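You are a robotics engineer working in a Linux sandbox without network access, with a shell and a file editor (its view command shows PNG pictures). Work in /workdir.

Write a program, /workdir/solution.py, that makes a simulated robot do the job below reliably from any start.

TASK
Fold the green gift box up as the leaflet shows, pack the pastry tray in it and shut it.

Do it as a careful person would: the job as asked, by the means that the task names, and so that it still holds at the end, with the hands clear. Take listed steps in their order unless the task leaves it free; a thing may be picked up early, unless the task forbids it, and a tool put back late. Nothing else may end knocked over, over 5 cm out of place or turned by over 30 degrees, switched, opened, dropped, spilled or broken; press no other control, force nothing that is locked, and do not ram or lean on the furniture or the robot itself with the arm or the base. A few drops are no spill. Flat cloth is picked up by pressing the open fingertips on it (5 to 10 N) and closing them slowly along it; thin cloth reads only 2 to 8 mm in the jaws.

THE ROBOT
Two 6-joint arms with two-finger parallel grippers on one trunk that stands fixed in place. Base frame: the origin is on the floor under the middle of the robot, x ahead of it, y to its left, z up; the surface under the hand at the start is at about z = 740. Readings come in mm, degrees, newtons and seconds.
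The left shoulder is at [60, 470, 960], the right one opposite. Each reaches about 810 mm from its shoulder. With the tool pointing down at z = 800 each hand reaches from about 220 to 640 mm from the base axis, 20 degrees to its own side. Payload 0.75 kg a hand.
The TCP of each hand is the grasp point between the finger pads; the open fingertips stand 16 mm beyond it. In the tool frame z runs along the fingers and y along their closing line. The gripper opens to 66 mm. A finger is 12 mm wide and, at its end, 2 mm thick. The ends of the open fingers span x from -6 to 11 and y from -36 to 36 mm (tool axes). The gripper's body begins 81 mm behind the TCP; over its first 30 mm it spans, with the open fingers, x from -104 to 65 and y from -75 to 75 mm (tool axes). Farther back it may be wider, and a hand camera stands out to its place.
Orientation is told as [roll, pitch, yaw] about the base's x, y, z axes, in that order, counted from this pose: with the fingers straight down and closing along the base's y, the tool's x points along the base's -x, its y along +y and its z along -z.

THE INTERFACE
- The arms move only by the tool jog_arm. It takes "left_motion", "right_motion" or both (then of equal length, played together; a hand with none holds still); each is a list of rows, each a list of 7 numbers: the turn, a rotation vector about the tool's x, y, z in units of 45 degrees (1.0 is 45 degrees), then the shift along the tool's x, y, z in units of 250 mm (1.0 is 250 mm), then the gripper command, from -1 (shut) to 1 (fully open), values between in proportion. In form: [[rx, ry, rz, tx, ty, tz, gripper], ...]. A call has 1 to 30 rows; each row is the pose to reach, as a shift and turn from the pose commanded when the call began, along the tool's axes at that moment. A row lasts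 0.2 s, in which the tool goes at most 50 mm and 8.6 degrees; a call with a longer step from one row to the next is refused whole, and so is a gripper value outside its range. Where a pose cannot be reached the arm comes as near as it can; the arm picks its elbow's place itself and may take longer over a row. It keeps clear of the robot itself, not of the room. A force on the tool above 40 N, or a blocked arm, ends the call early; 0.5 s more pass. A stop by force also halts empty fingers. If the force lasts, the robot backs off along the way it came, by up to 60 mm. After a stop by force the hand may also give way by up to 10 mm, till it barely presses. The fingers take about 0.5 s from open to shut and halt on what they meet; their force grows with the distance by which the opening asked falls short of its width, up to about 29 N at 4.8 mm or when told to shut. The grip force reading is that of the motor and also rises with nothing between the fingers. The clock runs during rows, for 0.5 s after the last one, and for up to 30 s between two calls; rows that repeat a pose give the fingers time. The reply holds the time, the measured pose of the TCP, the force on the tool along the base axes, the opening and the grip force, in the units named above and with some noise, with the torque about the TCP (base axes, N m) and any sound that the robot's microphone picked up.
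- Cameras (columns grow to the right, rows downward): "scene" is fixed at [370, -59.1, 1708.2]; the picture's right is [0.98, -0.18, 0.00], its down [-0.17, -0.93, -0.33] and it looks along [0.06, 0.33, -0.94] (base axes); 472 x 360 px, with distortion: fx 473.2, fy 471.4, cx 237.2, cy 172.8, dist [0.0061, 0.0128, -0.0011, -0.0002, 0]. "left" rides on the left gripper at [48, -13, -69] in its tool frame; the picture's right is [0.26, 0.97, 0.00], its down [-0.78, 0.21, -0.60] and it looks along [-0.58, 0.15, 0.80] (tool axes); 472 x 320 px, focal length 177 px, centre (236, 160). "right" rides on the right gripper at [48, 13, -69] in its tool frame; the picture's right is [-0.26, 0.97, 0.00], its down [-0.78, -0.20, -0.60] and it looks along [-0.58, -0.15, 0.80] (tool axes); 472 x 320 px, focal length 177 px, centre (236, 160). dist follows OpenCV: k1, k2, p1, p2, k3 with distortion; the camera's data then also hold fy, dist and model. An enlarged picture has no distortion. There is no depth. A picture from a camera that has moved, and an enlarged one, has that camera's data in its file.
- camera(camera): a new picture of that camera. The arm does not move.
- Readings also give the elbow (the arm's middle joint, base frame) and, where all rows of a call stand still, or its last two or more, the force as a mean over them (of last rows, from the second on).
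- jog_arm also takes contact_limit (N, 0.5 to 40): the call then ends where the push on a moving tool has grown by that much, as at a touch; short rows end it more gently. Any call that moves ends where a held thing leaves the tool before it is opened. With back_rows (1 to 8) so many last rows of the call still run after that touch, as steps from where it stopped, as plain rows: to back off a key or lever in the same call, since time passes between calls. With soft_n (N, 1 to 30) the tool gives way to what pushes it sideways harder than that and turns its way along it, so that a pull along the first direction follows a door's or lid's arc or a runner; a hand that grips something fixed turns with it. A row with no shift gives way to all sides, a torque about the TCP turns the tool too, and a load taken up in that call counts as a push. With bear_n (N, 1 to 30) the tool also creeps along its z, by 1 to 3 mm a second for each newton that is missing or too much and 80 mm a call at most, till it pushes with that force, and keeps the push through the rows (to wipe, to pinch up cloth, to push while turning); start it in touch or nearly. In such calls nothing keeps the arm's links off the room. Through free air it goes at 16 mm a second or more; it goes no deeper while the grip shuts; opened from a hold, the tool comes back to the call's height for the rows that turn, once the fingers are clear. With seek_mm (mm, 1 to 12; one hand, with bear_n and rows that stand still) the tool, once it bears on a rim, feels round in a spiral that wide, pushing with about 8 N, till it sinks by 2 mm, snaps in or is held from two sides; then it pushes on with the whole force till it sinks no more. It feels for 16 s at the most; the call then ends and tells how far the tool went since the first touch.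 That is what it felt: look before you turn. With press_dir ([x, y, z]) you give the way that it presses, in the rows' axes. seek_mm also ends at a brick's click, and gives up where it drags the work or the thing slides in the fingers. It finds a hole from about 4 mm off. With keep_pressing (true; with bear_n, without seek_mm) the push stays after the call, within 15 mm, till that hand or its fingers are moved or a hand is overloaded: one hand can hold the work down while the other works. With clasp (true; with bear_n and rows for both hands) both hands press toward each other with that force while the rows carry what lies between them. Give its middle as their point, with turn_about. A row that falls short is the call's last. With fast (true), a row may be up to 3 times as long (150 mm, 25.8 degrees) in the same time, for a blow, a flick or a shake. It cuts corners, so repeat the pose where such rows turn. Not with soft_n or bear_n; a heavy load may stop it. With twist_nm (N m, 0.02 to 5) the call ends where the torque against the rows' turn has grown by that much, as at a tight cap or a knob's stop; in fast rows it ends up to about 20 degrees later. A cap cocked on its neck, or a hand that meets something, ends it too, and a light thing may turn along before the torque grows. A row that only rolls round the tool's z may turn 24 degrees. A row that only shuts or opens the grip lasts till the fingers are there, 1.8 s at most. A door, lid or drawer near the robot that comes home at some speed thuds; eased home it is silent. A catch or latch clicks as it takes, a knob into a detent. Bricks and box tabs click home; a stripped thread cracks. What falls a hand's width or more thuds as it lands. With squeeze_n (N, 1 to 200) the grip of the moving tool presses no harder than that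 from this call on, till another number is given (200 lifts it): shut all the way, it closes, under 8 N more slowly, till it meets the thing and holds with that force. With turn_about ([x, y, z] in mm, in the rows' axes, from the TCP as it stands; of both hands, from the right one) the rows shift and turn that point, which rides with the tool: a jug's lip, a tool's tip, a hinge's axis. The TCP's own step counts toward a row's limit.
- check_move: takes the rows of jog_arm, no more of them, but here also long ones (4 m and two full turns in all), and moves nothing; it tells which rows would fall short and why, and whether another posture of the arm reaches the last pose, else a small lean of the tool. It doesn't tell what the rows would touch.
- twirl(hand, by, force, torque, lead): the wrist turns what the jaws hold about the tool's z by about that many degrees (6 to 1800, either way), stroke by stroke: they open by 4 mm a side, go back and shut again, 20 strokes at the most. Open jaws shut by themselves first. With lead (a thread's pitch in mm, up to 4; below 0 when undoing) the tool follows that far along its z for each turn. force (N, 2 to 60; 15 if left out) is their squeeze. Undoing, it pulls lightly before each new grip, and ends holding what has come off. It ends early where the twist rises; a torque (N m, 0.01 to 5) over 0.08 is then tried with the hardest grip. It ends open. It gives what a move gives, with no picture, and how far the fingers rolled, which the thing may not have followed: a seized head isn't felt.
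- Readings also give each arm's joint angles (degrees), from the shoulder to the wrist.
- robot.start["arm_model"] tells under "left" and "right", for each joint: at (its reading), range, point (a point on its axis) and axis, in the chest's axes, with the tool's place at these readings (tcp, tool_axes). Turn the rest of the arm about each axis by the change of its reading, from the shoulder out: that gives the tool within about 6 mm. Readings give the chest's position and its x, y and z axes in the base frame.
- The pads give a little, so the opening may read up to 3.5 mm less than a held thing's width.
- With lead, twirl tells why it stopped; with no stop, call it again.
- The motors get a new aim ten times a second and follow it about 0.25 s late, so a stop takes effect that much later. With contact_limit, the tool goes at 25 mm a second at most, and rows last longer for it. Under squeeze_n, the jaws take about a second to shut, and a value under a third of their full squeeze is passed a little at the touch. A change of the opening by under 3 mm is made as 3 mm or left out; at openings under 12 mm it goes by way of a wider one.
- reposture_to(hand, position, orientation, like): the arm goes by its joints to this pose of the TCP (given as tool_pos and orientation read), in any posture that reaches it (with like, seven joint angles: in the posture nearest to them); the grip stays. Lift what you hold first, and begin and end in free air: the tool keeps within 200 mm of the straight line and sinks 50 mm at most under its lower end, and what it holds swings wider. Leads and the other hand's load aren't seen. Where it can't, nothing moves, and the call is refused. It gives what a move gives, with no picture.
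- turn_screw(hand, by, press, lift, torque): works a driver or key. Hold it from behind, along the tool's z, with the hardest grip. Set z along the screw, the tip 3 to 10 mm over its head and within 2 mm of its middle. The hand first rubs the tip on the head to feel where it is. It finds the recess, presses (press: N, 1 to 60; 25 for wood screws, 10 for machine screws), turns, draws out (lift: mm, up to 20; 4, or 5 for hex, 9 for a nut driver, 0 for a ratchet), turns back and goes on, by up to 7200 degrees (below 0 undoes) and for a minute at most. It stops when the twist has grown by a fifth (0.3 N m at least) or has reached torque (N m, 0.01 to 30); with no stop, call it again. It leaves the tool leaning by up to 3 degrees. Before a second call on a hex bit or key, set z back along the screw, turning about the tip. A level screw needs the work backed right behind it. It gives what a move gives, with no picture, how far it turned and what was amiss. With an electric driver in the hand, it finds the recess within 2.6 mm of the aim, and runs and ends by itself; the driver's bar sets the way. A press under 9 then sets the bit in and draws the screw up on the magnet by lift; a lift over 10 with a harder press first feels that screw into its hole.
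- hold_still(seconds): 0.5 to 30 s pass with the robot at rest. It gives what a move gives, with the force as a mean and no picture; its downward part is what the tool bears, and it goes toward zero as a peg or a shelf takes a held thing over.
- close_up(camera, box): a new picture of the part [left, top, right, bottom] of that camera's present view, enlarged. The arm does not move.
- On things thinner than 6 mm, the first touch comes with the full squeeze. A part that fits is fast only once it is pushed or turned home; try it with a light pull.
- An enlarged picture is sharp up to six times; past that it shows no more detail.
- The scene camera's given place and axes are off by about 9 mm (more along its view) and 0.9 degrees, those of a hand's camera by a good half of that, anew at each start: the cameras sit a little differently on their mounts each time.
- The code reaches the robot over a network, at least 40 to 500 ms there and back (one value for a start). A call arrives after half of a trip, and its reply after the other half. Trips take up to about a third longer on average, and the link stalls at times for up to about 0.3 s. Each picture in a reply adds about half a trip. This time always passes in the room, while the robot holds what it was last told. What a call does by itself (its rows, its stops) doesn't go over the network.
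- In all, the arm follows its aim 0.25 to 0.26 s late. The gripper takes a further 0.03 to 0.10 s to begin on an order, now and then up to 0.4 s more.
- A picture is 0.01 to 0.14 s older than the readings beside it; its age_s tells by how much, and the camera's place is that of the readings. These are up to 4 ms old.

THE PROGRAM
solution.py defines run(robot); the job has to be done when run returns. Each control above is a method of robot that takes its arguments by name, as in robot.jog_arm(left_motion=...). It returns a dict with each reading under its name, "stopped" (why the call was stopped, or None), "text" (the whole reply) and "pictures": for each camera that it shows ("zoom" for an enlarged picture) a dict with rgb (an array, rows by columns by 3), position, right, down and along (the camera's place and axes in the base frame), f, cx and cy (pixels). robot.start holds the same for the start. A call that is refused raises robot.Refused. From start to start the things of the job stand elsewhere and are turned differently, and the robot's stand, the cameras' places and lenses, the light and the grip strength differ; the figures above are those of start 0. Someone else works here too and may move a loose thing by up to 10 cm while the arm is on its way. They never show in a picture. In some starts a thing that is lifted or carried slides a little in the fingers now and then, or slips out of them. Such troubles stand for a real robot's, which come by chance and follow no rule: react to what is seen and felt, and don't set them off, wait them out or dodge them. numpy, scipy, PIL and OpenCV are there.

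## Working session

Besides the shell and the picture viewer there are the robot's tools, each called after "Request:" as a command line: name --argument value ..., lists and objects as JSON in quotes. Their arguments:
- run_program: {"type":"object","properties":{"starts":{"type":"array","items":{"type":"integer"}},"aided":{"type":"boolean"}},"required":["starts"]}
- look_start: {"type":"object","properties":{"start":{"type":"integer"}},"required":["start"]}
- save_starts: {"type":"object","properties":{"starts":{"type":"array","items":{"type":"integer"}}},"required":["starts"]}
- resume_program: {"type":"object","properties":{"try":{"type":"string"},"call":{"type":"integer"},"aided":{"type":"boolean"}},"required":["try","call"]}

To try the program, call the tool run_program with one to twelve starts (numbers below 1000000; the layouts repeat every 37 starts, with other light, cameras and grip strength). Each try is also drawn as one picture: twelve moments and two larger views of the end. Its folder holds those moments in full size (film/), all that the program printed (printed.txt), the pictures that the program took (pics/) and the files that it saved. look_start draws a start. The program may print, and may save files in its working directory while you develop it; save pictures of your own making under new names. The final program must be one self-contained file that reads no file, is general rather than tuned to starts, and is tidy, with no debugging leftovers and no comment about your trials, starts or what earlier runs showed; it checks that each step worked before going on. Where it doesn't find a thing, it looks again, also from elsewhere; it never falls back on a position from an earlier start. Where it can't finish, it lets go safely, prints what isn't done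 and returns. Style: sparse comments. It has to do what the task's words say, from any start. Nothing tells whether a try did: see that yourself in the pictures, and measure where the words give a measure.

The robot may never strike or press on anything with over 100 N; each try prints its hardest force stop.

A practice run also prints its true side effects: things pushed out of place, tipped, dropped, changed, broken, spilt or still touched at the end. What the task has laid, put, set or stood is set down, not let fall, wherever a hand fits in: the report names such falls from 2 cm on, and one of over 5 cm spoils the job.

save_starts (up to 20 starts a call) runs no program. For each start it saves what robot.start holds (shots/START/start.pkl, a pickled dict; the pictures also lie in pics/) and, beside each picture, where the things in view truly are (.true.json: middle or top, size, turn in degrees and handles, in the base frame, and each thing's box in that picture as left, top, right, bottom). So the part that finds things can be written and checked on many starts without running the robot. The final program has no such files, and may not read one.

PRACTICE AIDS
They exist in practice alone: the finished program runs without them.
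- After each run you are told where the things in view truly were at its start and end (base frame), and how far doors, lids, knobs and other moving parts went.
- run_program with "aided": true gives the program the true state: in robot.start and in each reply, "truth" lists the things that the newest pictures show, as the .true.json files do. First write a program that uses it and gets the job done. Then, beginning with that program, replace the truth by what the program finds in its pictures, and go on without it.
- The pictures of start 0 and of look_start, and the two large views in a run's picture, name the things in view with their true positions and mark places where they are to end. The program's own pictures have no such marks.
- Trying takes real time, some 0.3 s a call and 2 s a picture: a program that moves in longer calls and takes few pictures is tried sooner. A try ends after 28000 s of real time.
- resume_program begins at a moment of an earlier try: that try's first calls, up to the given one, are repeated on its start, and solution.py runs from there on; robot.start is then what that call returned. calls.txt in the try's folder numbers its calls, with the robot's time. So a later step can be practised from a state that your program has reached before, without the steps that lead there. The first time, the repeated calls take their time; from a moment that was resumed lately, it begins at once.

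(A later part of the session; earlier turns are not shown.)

View /workdir/v/a.png

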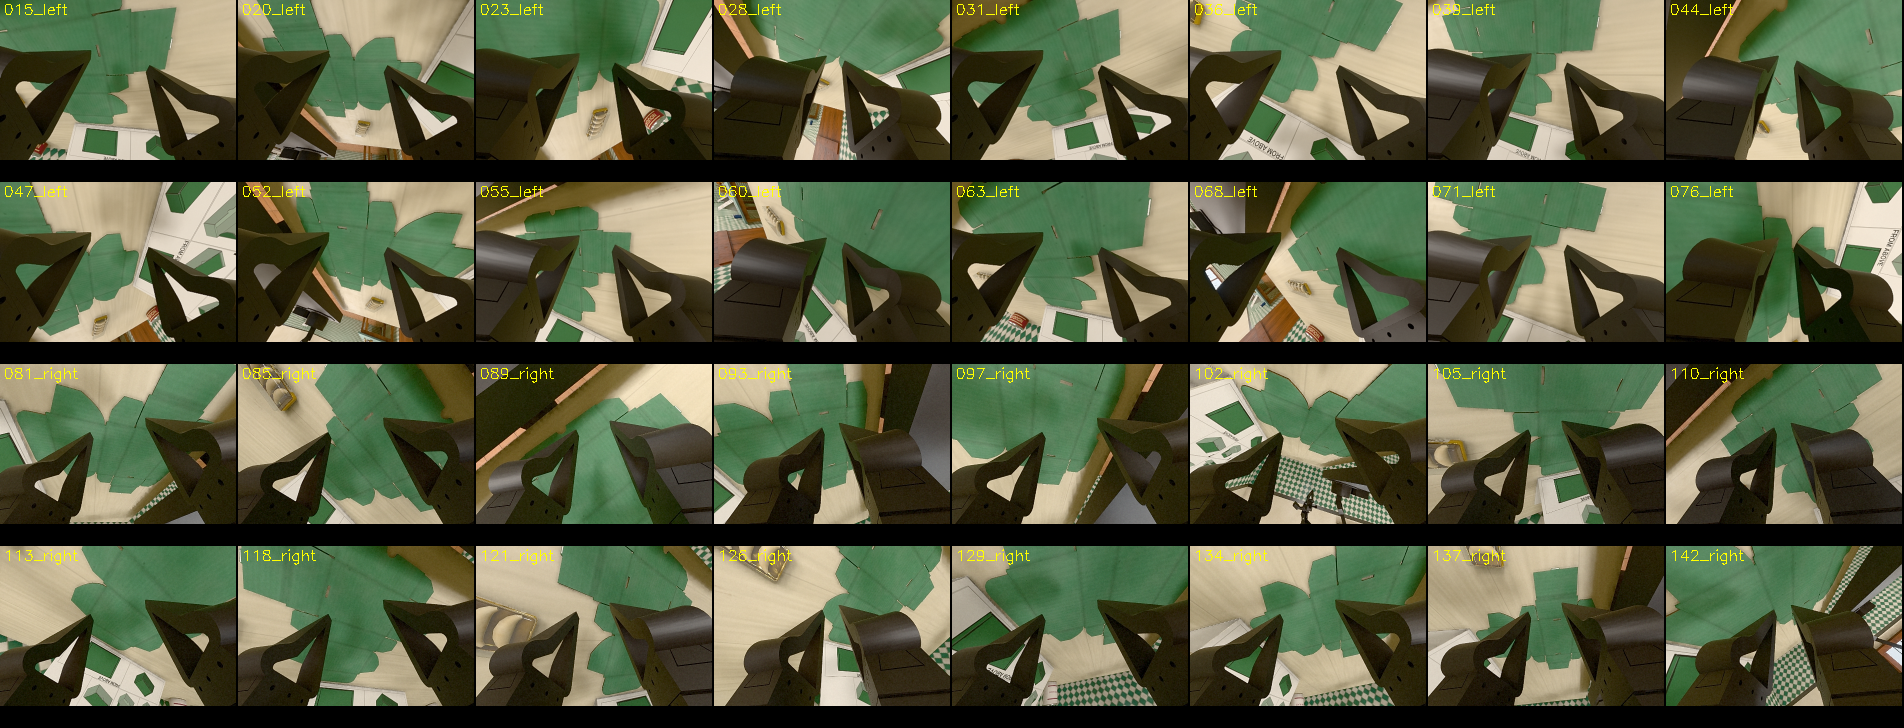

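```bash
cd /workdir && ls && ls src runs && cat mk.sh && cat src/kin.py src/arm.py src/dbg.py
```

```text
__pycache__
an1.py
an2.py
an3.py
geo.py
mk.sh
mont.py
pics
res.py
runs
shots
solution.py
src
start0
v
runs:
003_start1
004_start1
005_start1
006_start1
007_start1
008_start1
009_start1
010_start1
011_start1
012_start1
013_start3

src:
arm.py
dbg.py
e2.py
e3.py
e4.py
kin.py
state.py
#!/bin/bash
cd /workdir; for f in "$@"; do cat src/$f.py; echo; echo; done > solution.py; python3 -m py_compile solution.py
import numpy as np
from scipy.spatial.transform import Rotation

DOWN = np.diag([-1.0, 1.0, -1.0])
JOINTS = [0, 1, 3, 4, 5, 6]


def rot(v):
    return Rotation.from_rotvec(v).as_matrix()


def rotvec(R):
    return Rotation.from_matrix(R).as_rotvec()


def turn(axis, degrees):
    return rot(np.radians(degrees) * unit(axis))


def unit(v):
    v = np.asarray(v, float)
    return v / np.linalg.norm(v)


def from_rpy(angles):
    return Rotation.from_euler('xyz', angles, degrees=True).as_matrix() @ DOWN


def to_rpy(R):
    return Rotation.from_matrix(R @ DOWN).as_euler('xyz', degrees=True)


class Chain:
    """Forward and inverse kinematics of one arm, in the base frame."""

    def __init__(self, model, chest):
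        self.at = np.radians(model['at'])[JOINTS]
        self.range = np.radians(model['range'])[JOINTS]
        self.points = np.array(model['point'])[JOINTS] + chest
        self.axes = np.array([unit(model['axis'][j]) for j in JOINTS])
        self.tcp = np.array(model['tcp']) + chest
        self.tool = Rotation.from_matrix(np.array(model['tool_axes']).T).as_matrix()
        self.skew = [np.cross(np.eye(3), a) for a in self.axes]

    def links(self, q):
        R, t, points, axes = np.eye(3), np.zeros(3), [], []
        for p, a, K, d in zip(self.points, self.axes, self.skew, q - self.at):
            points.append(R @ p + t)
            axes.append(R @ a)
            step = np.eye(3) + np.sin(d) * K + (1 - np.cos(d)) * K @ K
            t = t + R @ (p - step @ p)
            R = R @ step
        return R @ self.tcp + t, R @ self.tool, np.array(points), np.array(axes)

    def pose(self, q):
        return self.links(q)[:2]

    def jacobian(self, q):
        p, _, points, axes = self.links(q)
        return np.vstack([np.cross(axes, p - points).T, axes.T])

    def solve(self, p, R, q, steps=40):
        q = np.array(q, float)
        scale = np.array([1, 1, 1, 200, 200, 200.0])
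        for _ in range(steps):
            tcp, tool, points, axes = self.links(q)
            error = np.r_[p - tcp, rotvec(R @ tool.T)] * scale
            if np.abs(error).max() < 0.005:
                break
            J = np.vstack([np.cross(axes, tcp - points).T, axes.T]) * scale[:, None]
            step = np.linalg.solve(J.T @ J + 4 * np.eye(6), J.T @ error)
            q += step * min(1, 0.35 / np.abs(step).max())
        return q
TIP = np.array([2.5, 0.0, 16.0])
PLAY = np.radians([0.22, 0.58, 0.52, 0.2, 0.15, 0.35])
HANDS = ('left', 'right')


class Arm:
    """One arm: its readings, its last command and the feed-forward for sag and joint friction."""

    def __init__(self, name, start):
        self.name = name
        self.chain = Chain(start['arm_model'][name], np.array(start['chest position']))
        self.grip = start[name + '_gripper_width']
        self.trim = np.zeros(6)
        self.way = np.zeros(6)
        self.read(start)
        self.resync()

    def read(self, reply):
        self.p = np.array(reply[self.name + '_tool_pos'], float)
        self.R = from_rpy(reply[self.name + '_orientation'])
        self.q = self.chain.solve(self.p, self.R, np.radians(reply[self.name + '_joint angles'])[JOINTS])
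        self.width = reply[self.name + '_gripper_width']
        self.force = np.array(reply[self.name + '_wrist_force'], float)

    def resync(self):
        self.want = self.q.copy()
        self.cmd = self.chain.pose(self.q + self.sag(self.q))
        self.way[:] = 0

    def sag(self, q):
        tcp, tool, points, axes = self.chain.links(q)
        lever = lambda j, x: np.cross(axes[j], x - points[j])[2] / 1000
        hand = tcp - 100 * tool[:, 2]
        return np.radians([0, 1.0 * lever(1, hand) + 3.2 * lever(1, points[2]), 2.4 * lever(2, hand),
                           2.0 * lever(3, hand), 2.0 * lever(4, hand), 0])

    def tip(self):
        return self.p + self.R @ TIP

    def aim(self):
        p, R = self.chain.pose(self.want)
        return p + R @ TIP, R

    def command(self, tip, R):
        q = self.chain.solve(tip - R @ TIP, R, self.want)
        self.way = np.clip(self.way + (q - self.want) / np.radians(0.15), -1, 1)
        self.want = q
        return self.chain.pose(q + self.sag(q) + self.way * PLAY + self.trim)


def resample(start, goals, speed, spin):
    """Rows (tip, R, grip) along straight pieces, at speed mm/s and spin degrees/s."""
    points = [start] + list(goals)
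    times = [0.0]
    for (p0, R0, _), (p1, R1, _) in zip(points, points[1:]):
        times.append(times[-1] + max(np.linalg.norm(p1 - p0) / speed,
                                     np.degrees(np.linalg.norm(rotvec(R0.T @ R1))) / spin, 1e-3))
    return points, np.array(times)


def along(points, times, t):
    i = min(max(np.searchsorted(times, t), 1), len(times) - 1)
    k = np.clip((t - times[i - 1]) / (times[i] - times[i - 1]), 0, 1)
    (p0, R0, g0), (p1, R1, g1) = points[i - 1], points[i]
    return p0 + k * (p1 - p0), R0 @ rot(k * rotvec(R0.T @ R1)), g1


class Rig:
    def __init__(self, robot):
        self.robot = robot
        self.arms = {name: Arm(name, robot.start) for name in HANDS}
        self.left, self.right = self.arms['left'], self.arms['right']
        self.reply = robot.start

    def take(self, reply):
        self.reply = reply
        for arm in self.arms.values():
            arm.read(reply)
        TRACE(self)
        return reply

    def place(self, arm, tip, R):
        q = arm.chain.solve(tip - R @ TIP, R, arm.want, 100)
        p, Rc = arm.chain.pose(q + arm.sag(q))
        self.take(self.robot.reposture_to(hand=arm.name, position=p.tolist(), orientation=to_rpy(Rc).tolist()))
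        arm.cmd, arm.want = (p, Rc), arm.chain.solve(tip - R @ TIP, R, arm.q)
        arm.way[:] = 0

    def move(self, paths, speed=150, spin=36, rest=0, **options):
        """paths: {arm: [(tip, R or None, grip or None), ...]}; the hands start and end together."""
        plans = {}
        for arm, goals in paths.items():
            tip, R = arm.aim()
            full, grip = [], arm.grip
            start = (tip, R, grip)
            for goal in goals:
                goal = tuple(goal) + (None,) * (3 - len(goal))
                R = R if goal[1] is None else goal[1]
                grip = grip if goal[2] is None else goal[2]
                tip = tip if goal[0] is None else np.array(goal[0], float)
                full.append((tip, R, grip))
            plans[arm] = resample(start, full, speed, spin)
        count = max(1, int(np.ceil(max(times[-1] for _, times in plans.values()) / 0.2)))
        steps = [min(i / count, 1) for i in range(1, count + rest + 1)]
        size = int(np.ceil(len(steps) / np.ceil(len(steps) / 30)))
        for first in range(0, len(steps), size):
            motions = {}
            for arm, (points, times) in plans.items():
                p0, R0 = last = arm.cmd
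                rows = []
                for k in steps[first:first + size]:
                    tip, R, arm.grip = along(points, times, k * times[-1])
                    p, Rc = arm.command(tip, R)
                    shift, spun = p - last[0], rotvec(last[1].T @ Rc)
                    part = min(1, 49 / max(np.linalg.norm(shift), 1e-9), np.radians(8.5) / max(np.linalg.norm(spun), 1e-9))
                    last = last[0] + part * shift, last[1] @ rot(part * spun)
                    rows.append([*(rotvec(R0.T @ last[1]) / (np.pi / 4)), *(R0.T @ (last[0] - p0) / 250),
                                 float(np.clip(arm.grip / 33 - 1, -1, 1))])
                arm.cmd = last
                motions[arm.name + '_motion'] = np.array(rows).tolist()
            reply = self.take(self.robot.jog_arm(**motions, **options))
            if reply['stopped']:
                for arm in plans:
                    arm.resync()
                    arm.cmd = arm.p, arm.R
                return reply['stopped']
        return None
import pickle, time
np.set_printoptions(precision=1, suppress=True, linewidth=220)
LOG = []
NCALL = [0]
SHORT = {'right inner wall': 'Ri', 'right wall top': 'Rt', 'right outer wall': 'Ro', 'left inner wall': 'Li', 'left wall top': 'Lt', 'left outer wall': 'Lo',
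         'right front ear': 'RFe', 'right back ear': 'RBe', 'left front ear': 'LFe', 'left back ear': 'LBe', 'front wall': 'F', 'back wall': 'B', 'lid': 'lid',
         'tuck flap': 'tuck', 'left lid wing': 'Lw', 'right lid wing': 'Rw'}
def truth(reply):
    return {t['name'].replace('green gift box ', ''): t for t in reply.get('truth') or []}
def tstr(reply):
    T = truth(reply)
    s = ''
    if 'green gift box' in T:
        b = T['green gift box']; s = 'box %d,%d,%d y%d t%d' % (*b['centre'], b['yaw'] + 90, b['tilt'])
    return s + ' ' + ' '.join('%s=%d' % (v, T[k]['now']) for k, v in SHORT.items() if k in T and abs(T[k]['now']) > 0.5)
def TRACE(rig):
    r = rig.reply
    LOG.append(dict(r={k: v for k, v in r.items() if k != 'pictures'}, want={a.name: a.want.copy() for a in rig.arms.values()}, cmd={a.name: a.cmd for a in rig.arms.values()}))
    extra = [l for l in r['text'].split('\n') if not l.startswith(('left', 'right', 'time', 'chest', 'stop'))]
    if extra or r['stopped']: out('   !!', (r['stopped'] or '')[:90], extra)
OUT = open('log.txt', 'w')
def out(*a):
    print(*a, file=OUT); OUT.flush()
def say(rig, label, *arms):
    out('%5.1f %s' % (rig.reply['time'], label), *['%s tip%s err%s F%s w%.0f' % (a.name[0], a.tip(), a.tip() - a.aim()[0], a.force, a.width) for a in arms], '|', tstr(rig.reply))
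def dump(robot):
    pickle.dump(dict(start={k: v for k, v in robot.start.items() if k != 'pictures'}, log=LOG), open('log.pkl', 'wb'))
def zoom(rig, point, half=90):
    s = rig.robot.start['pictures']['scene'] if 'scene' in rig.robot.start.get('pictures', {}) else rig.robot.camera(camera='scene')['pictures']['scene']
    p = np.array(point) - s['position']; d = p @ s['along']
    x = s['cx'] + s['f'] * p @ s['right'] / d; y = s['cy'] + s['f'] * p @ s['down'] / d; h = half * s['f'] / d
    return rig.robot.close_up(camera='scene', box=[float(v) for v in (max(0, x - h * 1.31), max(0, y - h), min(472, x + h * 1.31), min(360, y + h))])
START = {}
def resume(robot):
    import base64
    st = pickle.loads(base64.b64decode(STATE))
    robot.start.setdefault('arm_model', st['start']['arm_model'])
    for k, v in st['r'].items(): robot.start.setdefault(k, v)
    robot.start['arm_model'] = st['start']['arm_model']
    g = Rig(robot)
    for a in g.arms.values():
        a.cmd = st['cmd'][a.name]; a.want = st['want'][a.name]; a.grip = st.get('grip', {}).get(a.name, a.width)
    return g
```

```bash
cd /workdir && cat geo.py mont.py res.py && ls src && cat src/e4.py && ls shots/0 shots/0/pics
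```

```text
import json,pickle,numpy as np,collections
np.set_printoptions(precision=1,suppress=True,linewidth=200)
acc=collections.defaultdict(list)
for i in range(37):
    T={}
    for c in ['scene','left','right']:
        for t in json.load(open(f'shots/{i}/pics/000_{c}.true.json'))['things']: T[t['name']]=t
    b=T['green gift box']; c=np.array(b['centre']); 
    ax=None
    a=np.radians(b['yaw']+90)
    R=np.array([[np.cos(a),-np.sin(a),0],[np.sin(a),np.cos(a),0],[0,0,1]])
    p=T.get('pastry tray',{})
    print(i,b['centre'],b['yaw']+90,b['size'],'tray',p.get('centre'),p.get('yaw'),p.get('size'),[k for k in T if 'box' not in k and 'tray' not in k])
    for k,t in T.items():
        if 'pivot' in t:
            acc[k].append(np.r_[R.T@(np.array(t['centre'])-c),R.T@(np.array(t['pivot'])-c),R.T@np.array(t['axis']), R.T@(np.array(t['handles'][0])-c) if 'handles' in t else [0,0,0],t['shut_open']])
for k,v in sorted(acc.items()):
    v=np.array(v);print(k[15:].ljust(20),len(v),v.mean(0),v.std(0).max().round(1))
import sys,glob,cv2,numpy as np,os
# usage: mont.py run cols scale [file prefixes...]
run=sorted(glob.glob(f'runs/{sys.argv[1]}*'))[-1] if sys.argv[1]!='last' else sorted(glob.glob('runs/*'))[-1]
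cols=int(sys.argv[2]);sc=float(sys.argv[3])
fs=[]
for p in sys.argv[4:] or ['pics/*']:
    fs+=[f for f in sorted(glob.glob(run+'/'+(p if '/' in p else 'pics/'+p)+'*')) if f.endswith('png') and (not os.path.basename(f).startswith('000_') or '000' in p)]
ims=[]
for f in fs:
    im=cv2.imread(f); im=(255*(im/255.)**0.7).astype(np.uint8)
    k=min(472/im.shape[1],360/im.shape[0])*sc
    im=cv2.resize(im,None,fx=k,fy=k,interpolation=cv2.INTER_CUBIC if k>1 else cv2.INTER_AREA)
    t=np.zeros((int(360*sc)+2,int(472*sc)+2,3),np.uint8);t[:im.shape[0],:im.shape[1]]=im
    cv2.putText(t,os.path.basename(f)[:-4],(3,14),0,0.5,(0,255,255),1);ims.append(t)
while len(ims)%cols: ims.append(ims[0]*0)
cv2.imwrite('v/a.png',np.vstack([np.hstack(ims[i:i+cols]) for i in range(0,len(ims),cols)]))
import sys,pickle,glob,base64
run=glob.glob(f'runs/{sys.argv[1]}*')[0]; D=pickle.load(open(run+'/log.pkl','rb'))
t=float(sys.argv[2]) if len(sys.argv)>2 else 1e9
l=[x for x in D['log'] if x['r']['time']<=t+0.05][-1]
l=dict(l,start=D['start'])
open('src/state.py','w').write('STATE = %r\n'%base64.b64encode(pickle.dumps(l)))
print(run,l['r']['time'],[x for x in open(run+'/calls.txt') if abs(float(x.split()[1])-l['r']['time'])<0.3])
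arm.py
dbg.py
e2.py
e3.py
e4.py
kin.py
state.py
def run(robot):
    g = Rig(robot); L, Rr = g.left, g.right
    rng = np.random.default_rng(1)
    pics = []
    try:
        T = truth(robot.start); c = np.array(T['green gift box']['centre'])
        park = {L: ([230, 560, 950], from_rpy([0, 0, 0])), Rr: ([230, -560, 950], from_rpy([0, 0, 0]))}
        for a in (L, Rr): g.place(a, np.array(park[a][0], float), park[a][1])
        def keep(r, name):
            p = dict(r['pictures']['zoom' if name == 'zoom' else name]); p['name'] = name; p['n'] = len(LOG) - 1; pics.append(p)
        keep(robot.camera(camera='scene'), 'scene')
        keep(zoom(g, c + [70, 0, 0], 230), 'zoom')
        for d in [(-50, 110), (-50, -110), (70, 110), (70, -110), (190, 60), (190, -60), (-50, 0)]:
            keep(zoom(g, c + [*d, 0], 85), 'zoom')
        keep(zoom(g, T['pastry tray']['centre'], 85), 'zoom')
        for a, s in ((L, 1), (Rr, -1)):
            n = 0
            while n < 16:
                tip = c + [rng.uniform(-60, 150), s * rng.uniform(-60, 180), rng.uniform(50, 130)]
                az = rng.uniform(0, 2 * np.pi); lean = rng.uniform(0, 45)
                R = turn([np.cos(az), np.sin(az), 0], lean) @ from_rpy([0, 0, -s * rng.uniform(-30, 120)])
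                q = a.chain.solve(tip - R @ TIP, R, np.radians([40, 20, 100, 0, 60, 0]), 100)
                p, Rq = a.chain.pose(q)
                if np.linalg.norm(p + Rq @ TIP - tip) > 0.1 or not (20 < np.degrees(q[4]) < 115) or abs(q[3]) > 1.6 or np.degrees(q[2]) < 30 or np.degrees(q[1]) > 65: continue
                cam = p + R @ [48, -13 * s, -69]; look = R @ [-0.58, 0.15 * s, 0.8]
                if unit(c + [50, 0, 0] - cam) @ look < 0.8 or (tip - R[:, 2] * 120)[0] < 290: continue
                try: g.place(a, tip, R)
                except robot.Refused as e: out('refused', e); continue
                g.move({a: [(tip + [0, 0, -8], None, [66, 66, 40, 20][n % 4])]}, rest=3); say(g, 'n%d' % n, a)
                keep(robot.camera(camera=a.name), a.name)
                if n % 2 == 0: keep(zoom(g, a.tip(), 85), 'zoom')
                n += 1
            g.place(a, np.array(park[a][0], float), park[a][1])
    finally:
        dump(robot); pickle.dump(pics, open('pics.pkl', 'wb'))
shots/0:
pics
start.pkl

shots/0/pics:
000_left.json
000_left.png
000_left.true.json
000_right.json
000_right.png
000_right.true.json
000_scene.json
000_scene.png
000_scene.true.json
```

```bash
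cd /workdir && ls runs/013_start3 runs/013_start3/pics | head -80; python3 mont.py 013 3 1.0 '00[1-9]*' '010*'; python3 -c "
import json
for t in json.load(open('shots/3/pics/000_scene.true.json'))['things']: print(t)
"
```

```text
runs/013_start3:
calls.txt
film
film.png
log.pkl
log.txt
pics
pics.pkl
printed.txt
solution.py

runs/013_start3/pics:
000_left.json
000_left.png
000_right.json
000_right.png
000_scene.json
000_scene.png
003_scene.json
003_scene.png
004_zoom.json
004_zoom.png
005_zoom.json
005_zoom.png
006_zoom.json
006_zoom.png
007_zoom.json
007_zoom.png
008_zoom.json
008_zoom.png
009_zoom.json
009_zoom.png
010_zoom.json
010_zoom.png
011_zoom.json
011_zoom.png
012_zoom.json
012_zoom.png
015_left.json
015_left.png
016_zoom.json
016_zoom.png
020_left.json
020_left.png
023_left.json
023_left.png
024_zoom.json
024_zoom.png
028_left.json
028_left.png
031_left.json
031_left.png
032_zoom.json
032_zoom.png
036_left.json
036_left.png
039_left.json
039_left.png
040_zoom.json
040_zoom.png
044_left.json
044_left.png
047_left.json
047_left.png
048_zoom.json
048_zoom.png
052_left.json
052_left.png
055_left.json
055_left.png
056_zoom.json
056_zoom.png
060_left.json
060_left.png
063_left.json
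063_left.png
064_zoom.json
064_zoom.png
068_left.json
068_left.png
{'name': 'green gift box', 'centre': [316.0, 35.0, 741.0], 'size': [176.0, 103.0, 3.0], 'yaw': -95.0, 'tilt': 0, 'foot_top_z': [740.0, 743.0], 'box': [189, 166, 264, 214]}
{'name': 'pastry tray', 'centre': [406.0, -260.0, 754.0], 'size': [130.0, 55.0, 28.0], 'yaw': -105.0, 'tilt': 0, 'foot_top_z': [740.0, 768.0], 'box': [319, 136, 376, 171]}
{'name': 'green gift box inside', 'top': [320.0, 35.0, 743.0], 'size': [132.0, 76.0], 'yaw': -95.0}
{'name': 'green gift box left outer wall', 'centre': [326.0, 151.0, 741.0], 'moves': 'turns', 'axis': [1.0, -0.09, 0.0], 'pivot': [324.0, 123.0, 741.0], 'now': -0.0, 'shut_open': [90.0, 0.0], 'box': [165, 163, 192, 207]}
{'name': 'green gift box left back ear', 'centre': [403.0, 136.0, 741.0], 'handles': [[400.0, 153.0, 741.0]], 'moves': 'turns', 'axis': [1.0, -0.09, 0.0], 'pivot': [403.0, 113.0, 741.0], 'now': 0.0, 'shut_open': [90.0, 0.0], 'box': [176, 150, 197, 165]}
{'name': 'green gift box left wall top', 'centre': [329.0, 182.0, 741.0], 'moves': 'turns', 'axis': [1.0, -0.09, 0.0], 'pivot': [328.0, 178.0, 741.0], 'now': -0.0, 'shut_open': [90.0, 0.0], 'box': [163, 165, 171, 204]}
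{'name': 'green gift box back wall', 'centre': [395.0, 29.0, 741.0], 'moves': 'turns', 'axis': [-0.09, -1.0, 0.0], 'pivot': [367.0, 31.0, 741.0], 'now': -0.0, 'shut_open': [90.0, 0.0], 'box': [195, 147, 265, 172]}
{'name': 'green gift box left front ear', 'centre': [248.0, 149.0, 741.0], 'handles': [[253.0, 166.0, 741.0]], 'moves': 'turns', 'axis': [1.0, -0.09, 0.0], 'pivot': [244.0, 127.0, 741.0], 'now': -0.0, 'shut_open': [90.0, 0.0], 'box': [169, 207, 190, 229]}
{'name': 'green gift box left inner wall', 'centre': [331.0, 212.0, 741.0], 'handles': [[333.0, 231.0, 741.0]], 'moves': 'turns', 'axis': [1.0, -0.09, 0.0], 'pivot': [329.0, 185.0, 741.0], 'now': -0.0, 'shut_open': [90.0, 0.0], 'box': [142, 164, 169, 204]}
{'name': 'green gift box front wall', 'centre': [238.0, 42.0, 741.0], 'moves': 'turns', 'axis': [0.09, 1.0, 0.0], 'pivot': [265.0, 40.0, 741.0], 'now': 0.0, 'shut_open': [90.0, 0.0], 'box': [187, 207, 260, 236]}
{'name': 'green gift box left lid wing', 'centre': [481.0, 118.0, 741.0], 'handles': [[493.0, 135.0, 741.0]], 'moves': 'turns', 'axis': [1.0, -0.09, 0.0], 'pivot': [477.0, 99.0, 741.0], 'now': 0.0, 'shut_open': [90.0, 0.0], 'box': [191, 110, 204, 142]}
{'name': 'green gift box lid', 'centre': [472.0, 22.0, 741.0], 'moves': 'turns', 'axis': [-0.09, -1.0, 0.0], 'pivot': [422.0, 26.0, 741.0], 'now': -0.0, 'shut_open': [90.0, 0.0], 'box': [201, 108, 265, 150]}
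{'name': 'green gift box right outer wall', 'centre': [306.0, -80.0, 741.0], 'moves': 'turns', 'axis': [-1.0, 0.09, 0.0], 'pivot': [308.0, -53.0, 741.0], 'now': -0.0, 'shut_open': [90.0, 0.0], 'box': [261, 172, 287, 217]}
{'name': 'green gift box right back ear', 'centre': [384.0, -78.0, 741.0], 'handles': [[379.0, -95.0, 741.0]], 'moves': 'turns', 'axis': [-1.0, 0.09, 0.0], 'pivot': [388.0, -56.0, 741.0], 'now': 0.0, 'shut_open': [90.0, 0.0], 'box': [263, 152, 284, 173]}
{'name': 'green gift box right front ear', 'centre': [230.0, -65.0, 741.0], 'handles': [[232.0, -82.0, 741.0]], 'moves': 'turns', 'axis': [-1.0, 0.09, 0.0], 'pivot': [229.0, -42.0, 741.0], 'now': -0.0, 'shut_open': [90.0, 0.0], 'box': [258, 215, 280, 236]}
{'name': 'green gift box right wall top', 'centre': [303.0, -111.0, 741.0], 'moves': 'turns', 'axis': [-1.0, 0.09, 0.0], 'pivot': [304.0, -107.0, 741.0], 'now': -0.0, 'shut_open': [90.0, 0.0], 'box': [285, 175, 290, 215]}
```

View /workdir/v/a.png

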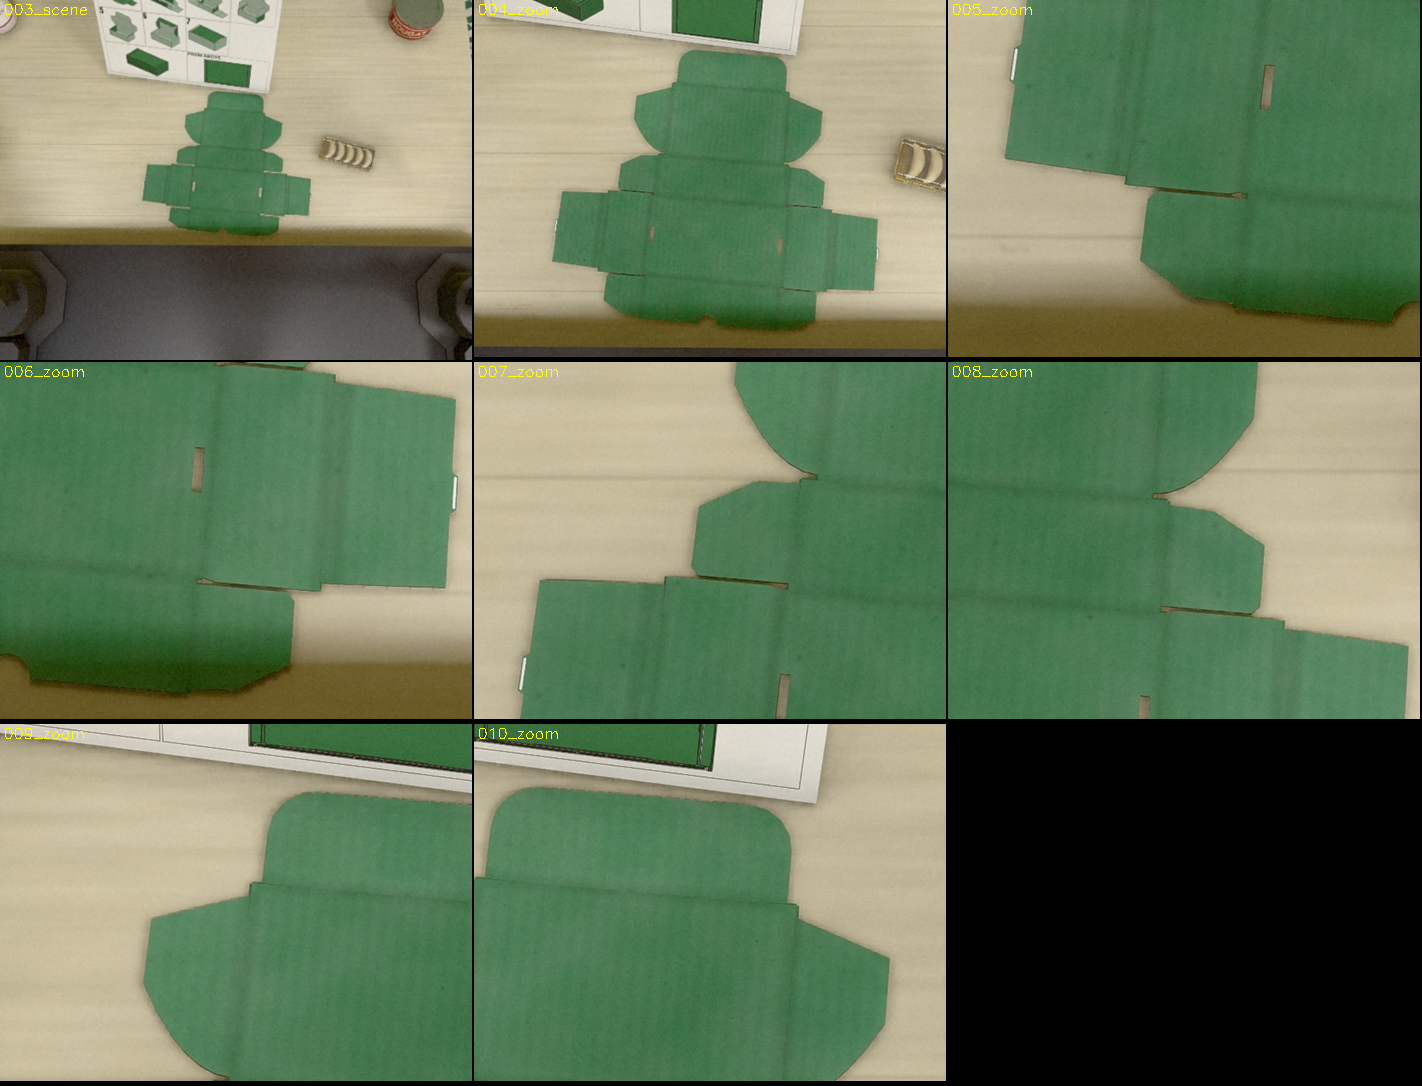

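```bash
cd /workdir
cat > rect.py <<'E'
import pickle,numpy as np,cv2
P=pickle.load(open('runs/013_start3/pics.pkl','rb'))
for p in P[:12]: print(p['name'],p['rgb'].shape,{k:np.round(v,3) for k,v in p.items() if k not in('rgb','name')})
a=np.radians(-5);c=np.array([316,35,742.6]);U=np.array([np.cos(a),np.sin(a),0]);V=np.array([-np.sin(a),np.cos(a),0])
s=3.0
us=np.arange(270,-120,-1/s);vs=np.arange(220,-220,-1/s)
X=c+us[:,None,None]*U+vs[None,:,None]*V
acc=np.zeros(X.shape);w=np.zeros(X.shape[:2])
for i,p in enumerate(P[1:9]):
    d=X-p['position'];z=d@p['along'];x=p['cx']+p['f']*(d@p['right'])/z;y=p['cy']+p['f']*(d@p['down'])/z
    h,W=p['rgb'].shape[:2]
    im=cv2.remap(p['rgb'].astype(np.float32),x.astype(np.float32),y.astype(np.float32),cv2.INTER_LINEAR)
    m=((x>2)&(x<W-3)&(y>2)&(y<h-3))*(0.001 if i==0 else 1)
    acc+=im*m[...,None];w+=m
im=(acc/np.maximum(w,1e-6)[...,None]).astype(np.uint8)[...,::-1].copy()
np.save('v/rect.npy',im)
im=(255*(im/255.)**0.7).astype(np.uint8)
cv2.imwrite('v/a.png',im)
E
python3 rect.py
```

```text
Traceback (most recent call last):
  File "/workdir/rect.py", line 3, in <module>
    for p in P[:12]: print(p['name'],p['rgb'].shape,{k:np.round(v,3) for k,v in p.items() if k not in('rgb','name')})
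                                                       ~~~~~~~~^^^^^
numpy._core._exceptions._UFuncNoLoopError: ufunc 'multiply' did not contain a loop with signature matching types (dtype('<U6'), dtype('float64')) -> None
```

View /workdir/v/a.png

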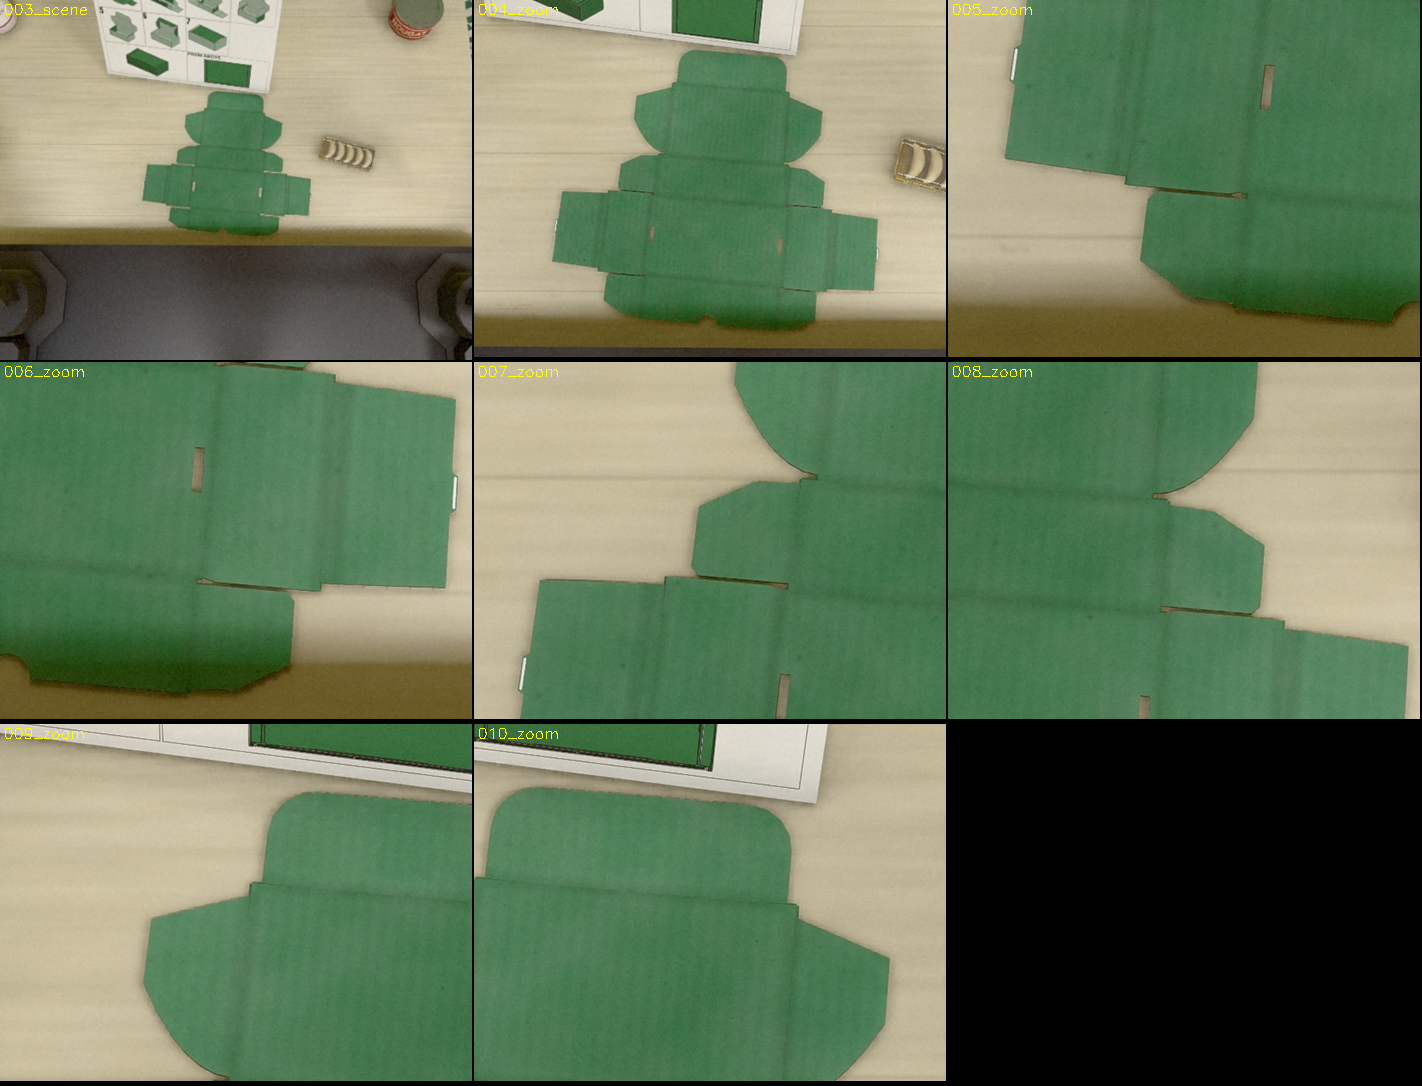

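```bash
cd /workdir && sed -i "s/^for p in P\[:12\].*/for p in P[:3]+P[10:11]: print(p['name'],p['rgb'].shape,{k:v for k,v in p.items() if k not in('rgb','name')})/" rect.py && python3 rect.py
```

```text
scene (360, 472, 3) {'position': array([ 122.5,   -3.7, 1758.2]), 'right': array([ 0.0206, -0.9998,  0.    ]), 'down': array([-0.9761, -0.0202, -0.2162]), 'along': array([ 0.2162,  0.0045, -0.9763]), 'f': 421.7, 'cx': 237.2, 'cy': 172.8, 'fy': 420.1, 'dist': array([ 0.0061,  0.0128, -0.0011, -0.0002,  0.    ]), 'model': 'radial', 'age_s': 0.096, 'n': 1}
zoom (357, 472, 3) {'position': array([ 122.5,   -3.7, 1758.2]), 'right': array([ 0.0206, -0.9998,  0.    ]), 'down': array([-0.9761, -0.0202, -0.2162]), 'along': array([ 0.2162,  0.0045, -0.9763]), 'f': 812.9, 'cx': 261.6, 'cy': 207.9, 'age_s': 0.086, 'n': 1}
zoom (357, 472, 3) {'position': array([ 122.5,   -3.7, 1758.2]), 'right': array([ 0.0206, -0.9998,  0.    ]), 'down': array([-0.9761, -0.0202, -0.2162]), 'along': array([ 0.2162,  0.0045, -0.9763]), 'f': 2143.5, 'cx': 540.5, 'cy': 17.1, 'age_s': 0.1, 'n': 1}
left (320, 472, 3) {'position': array([281.6, 186.6, 892.1]), 'right': array([ 0.2669,  0.9579, -0.1059]), 'down': array([ 0.7917, -0.1552,  0.5908]), 'along': array([ 0.5496, -0.2414, -0.7999]), 'f': 177.3, 'cx': 236.0, 'cy': 160.0, 'age_s': 0.097, 'n': 3}
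```

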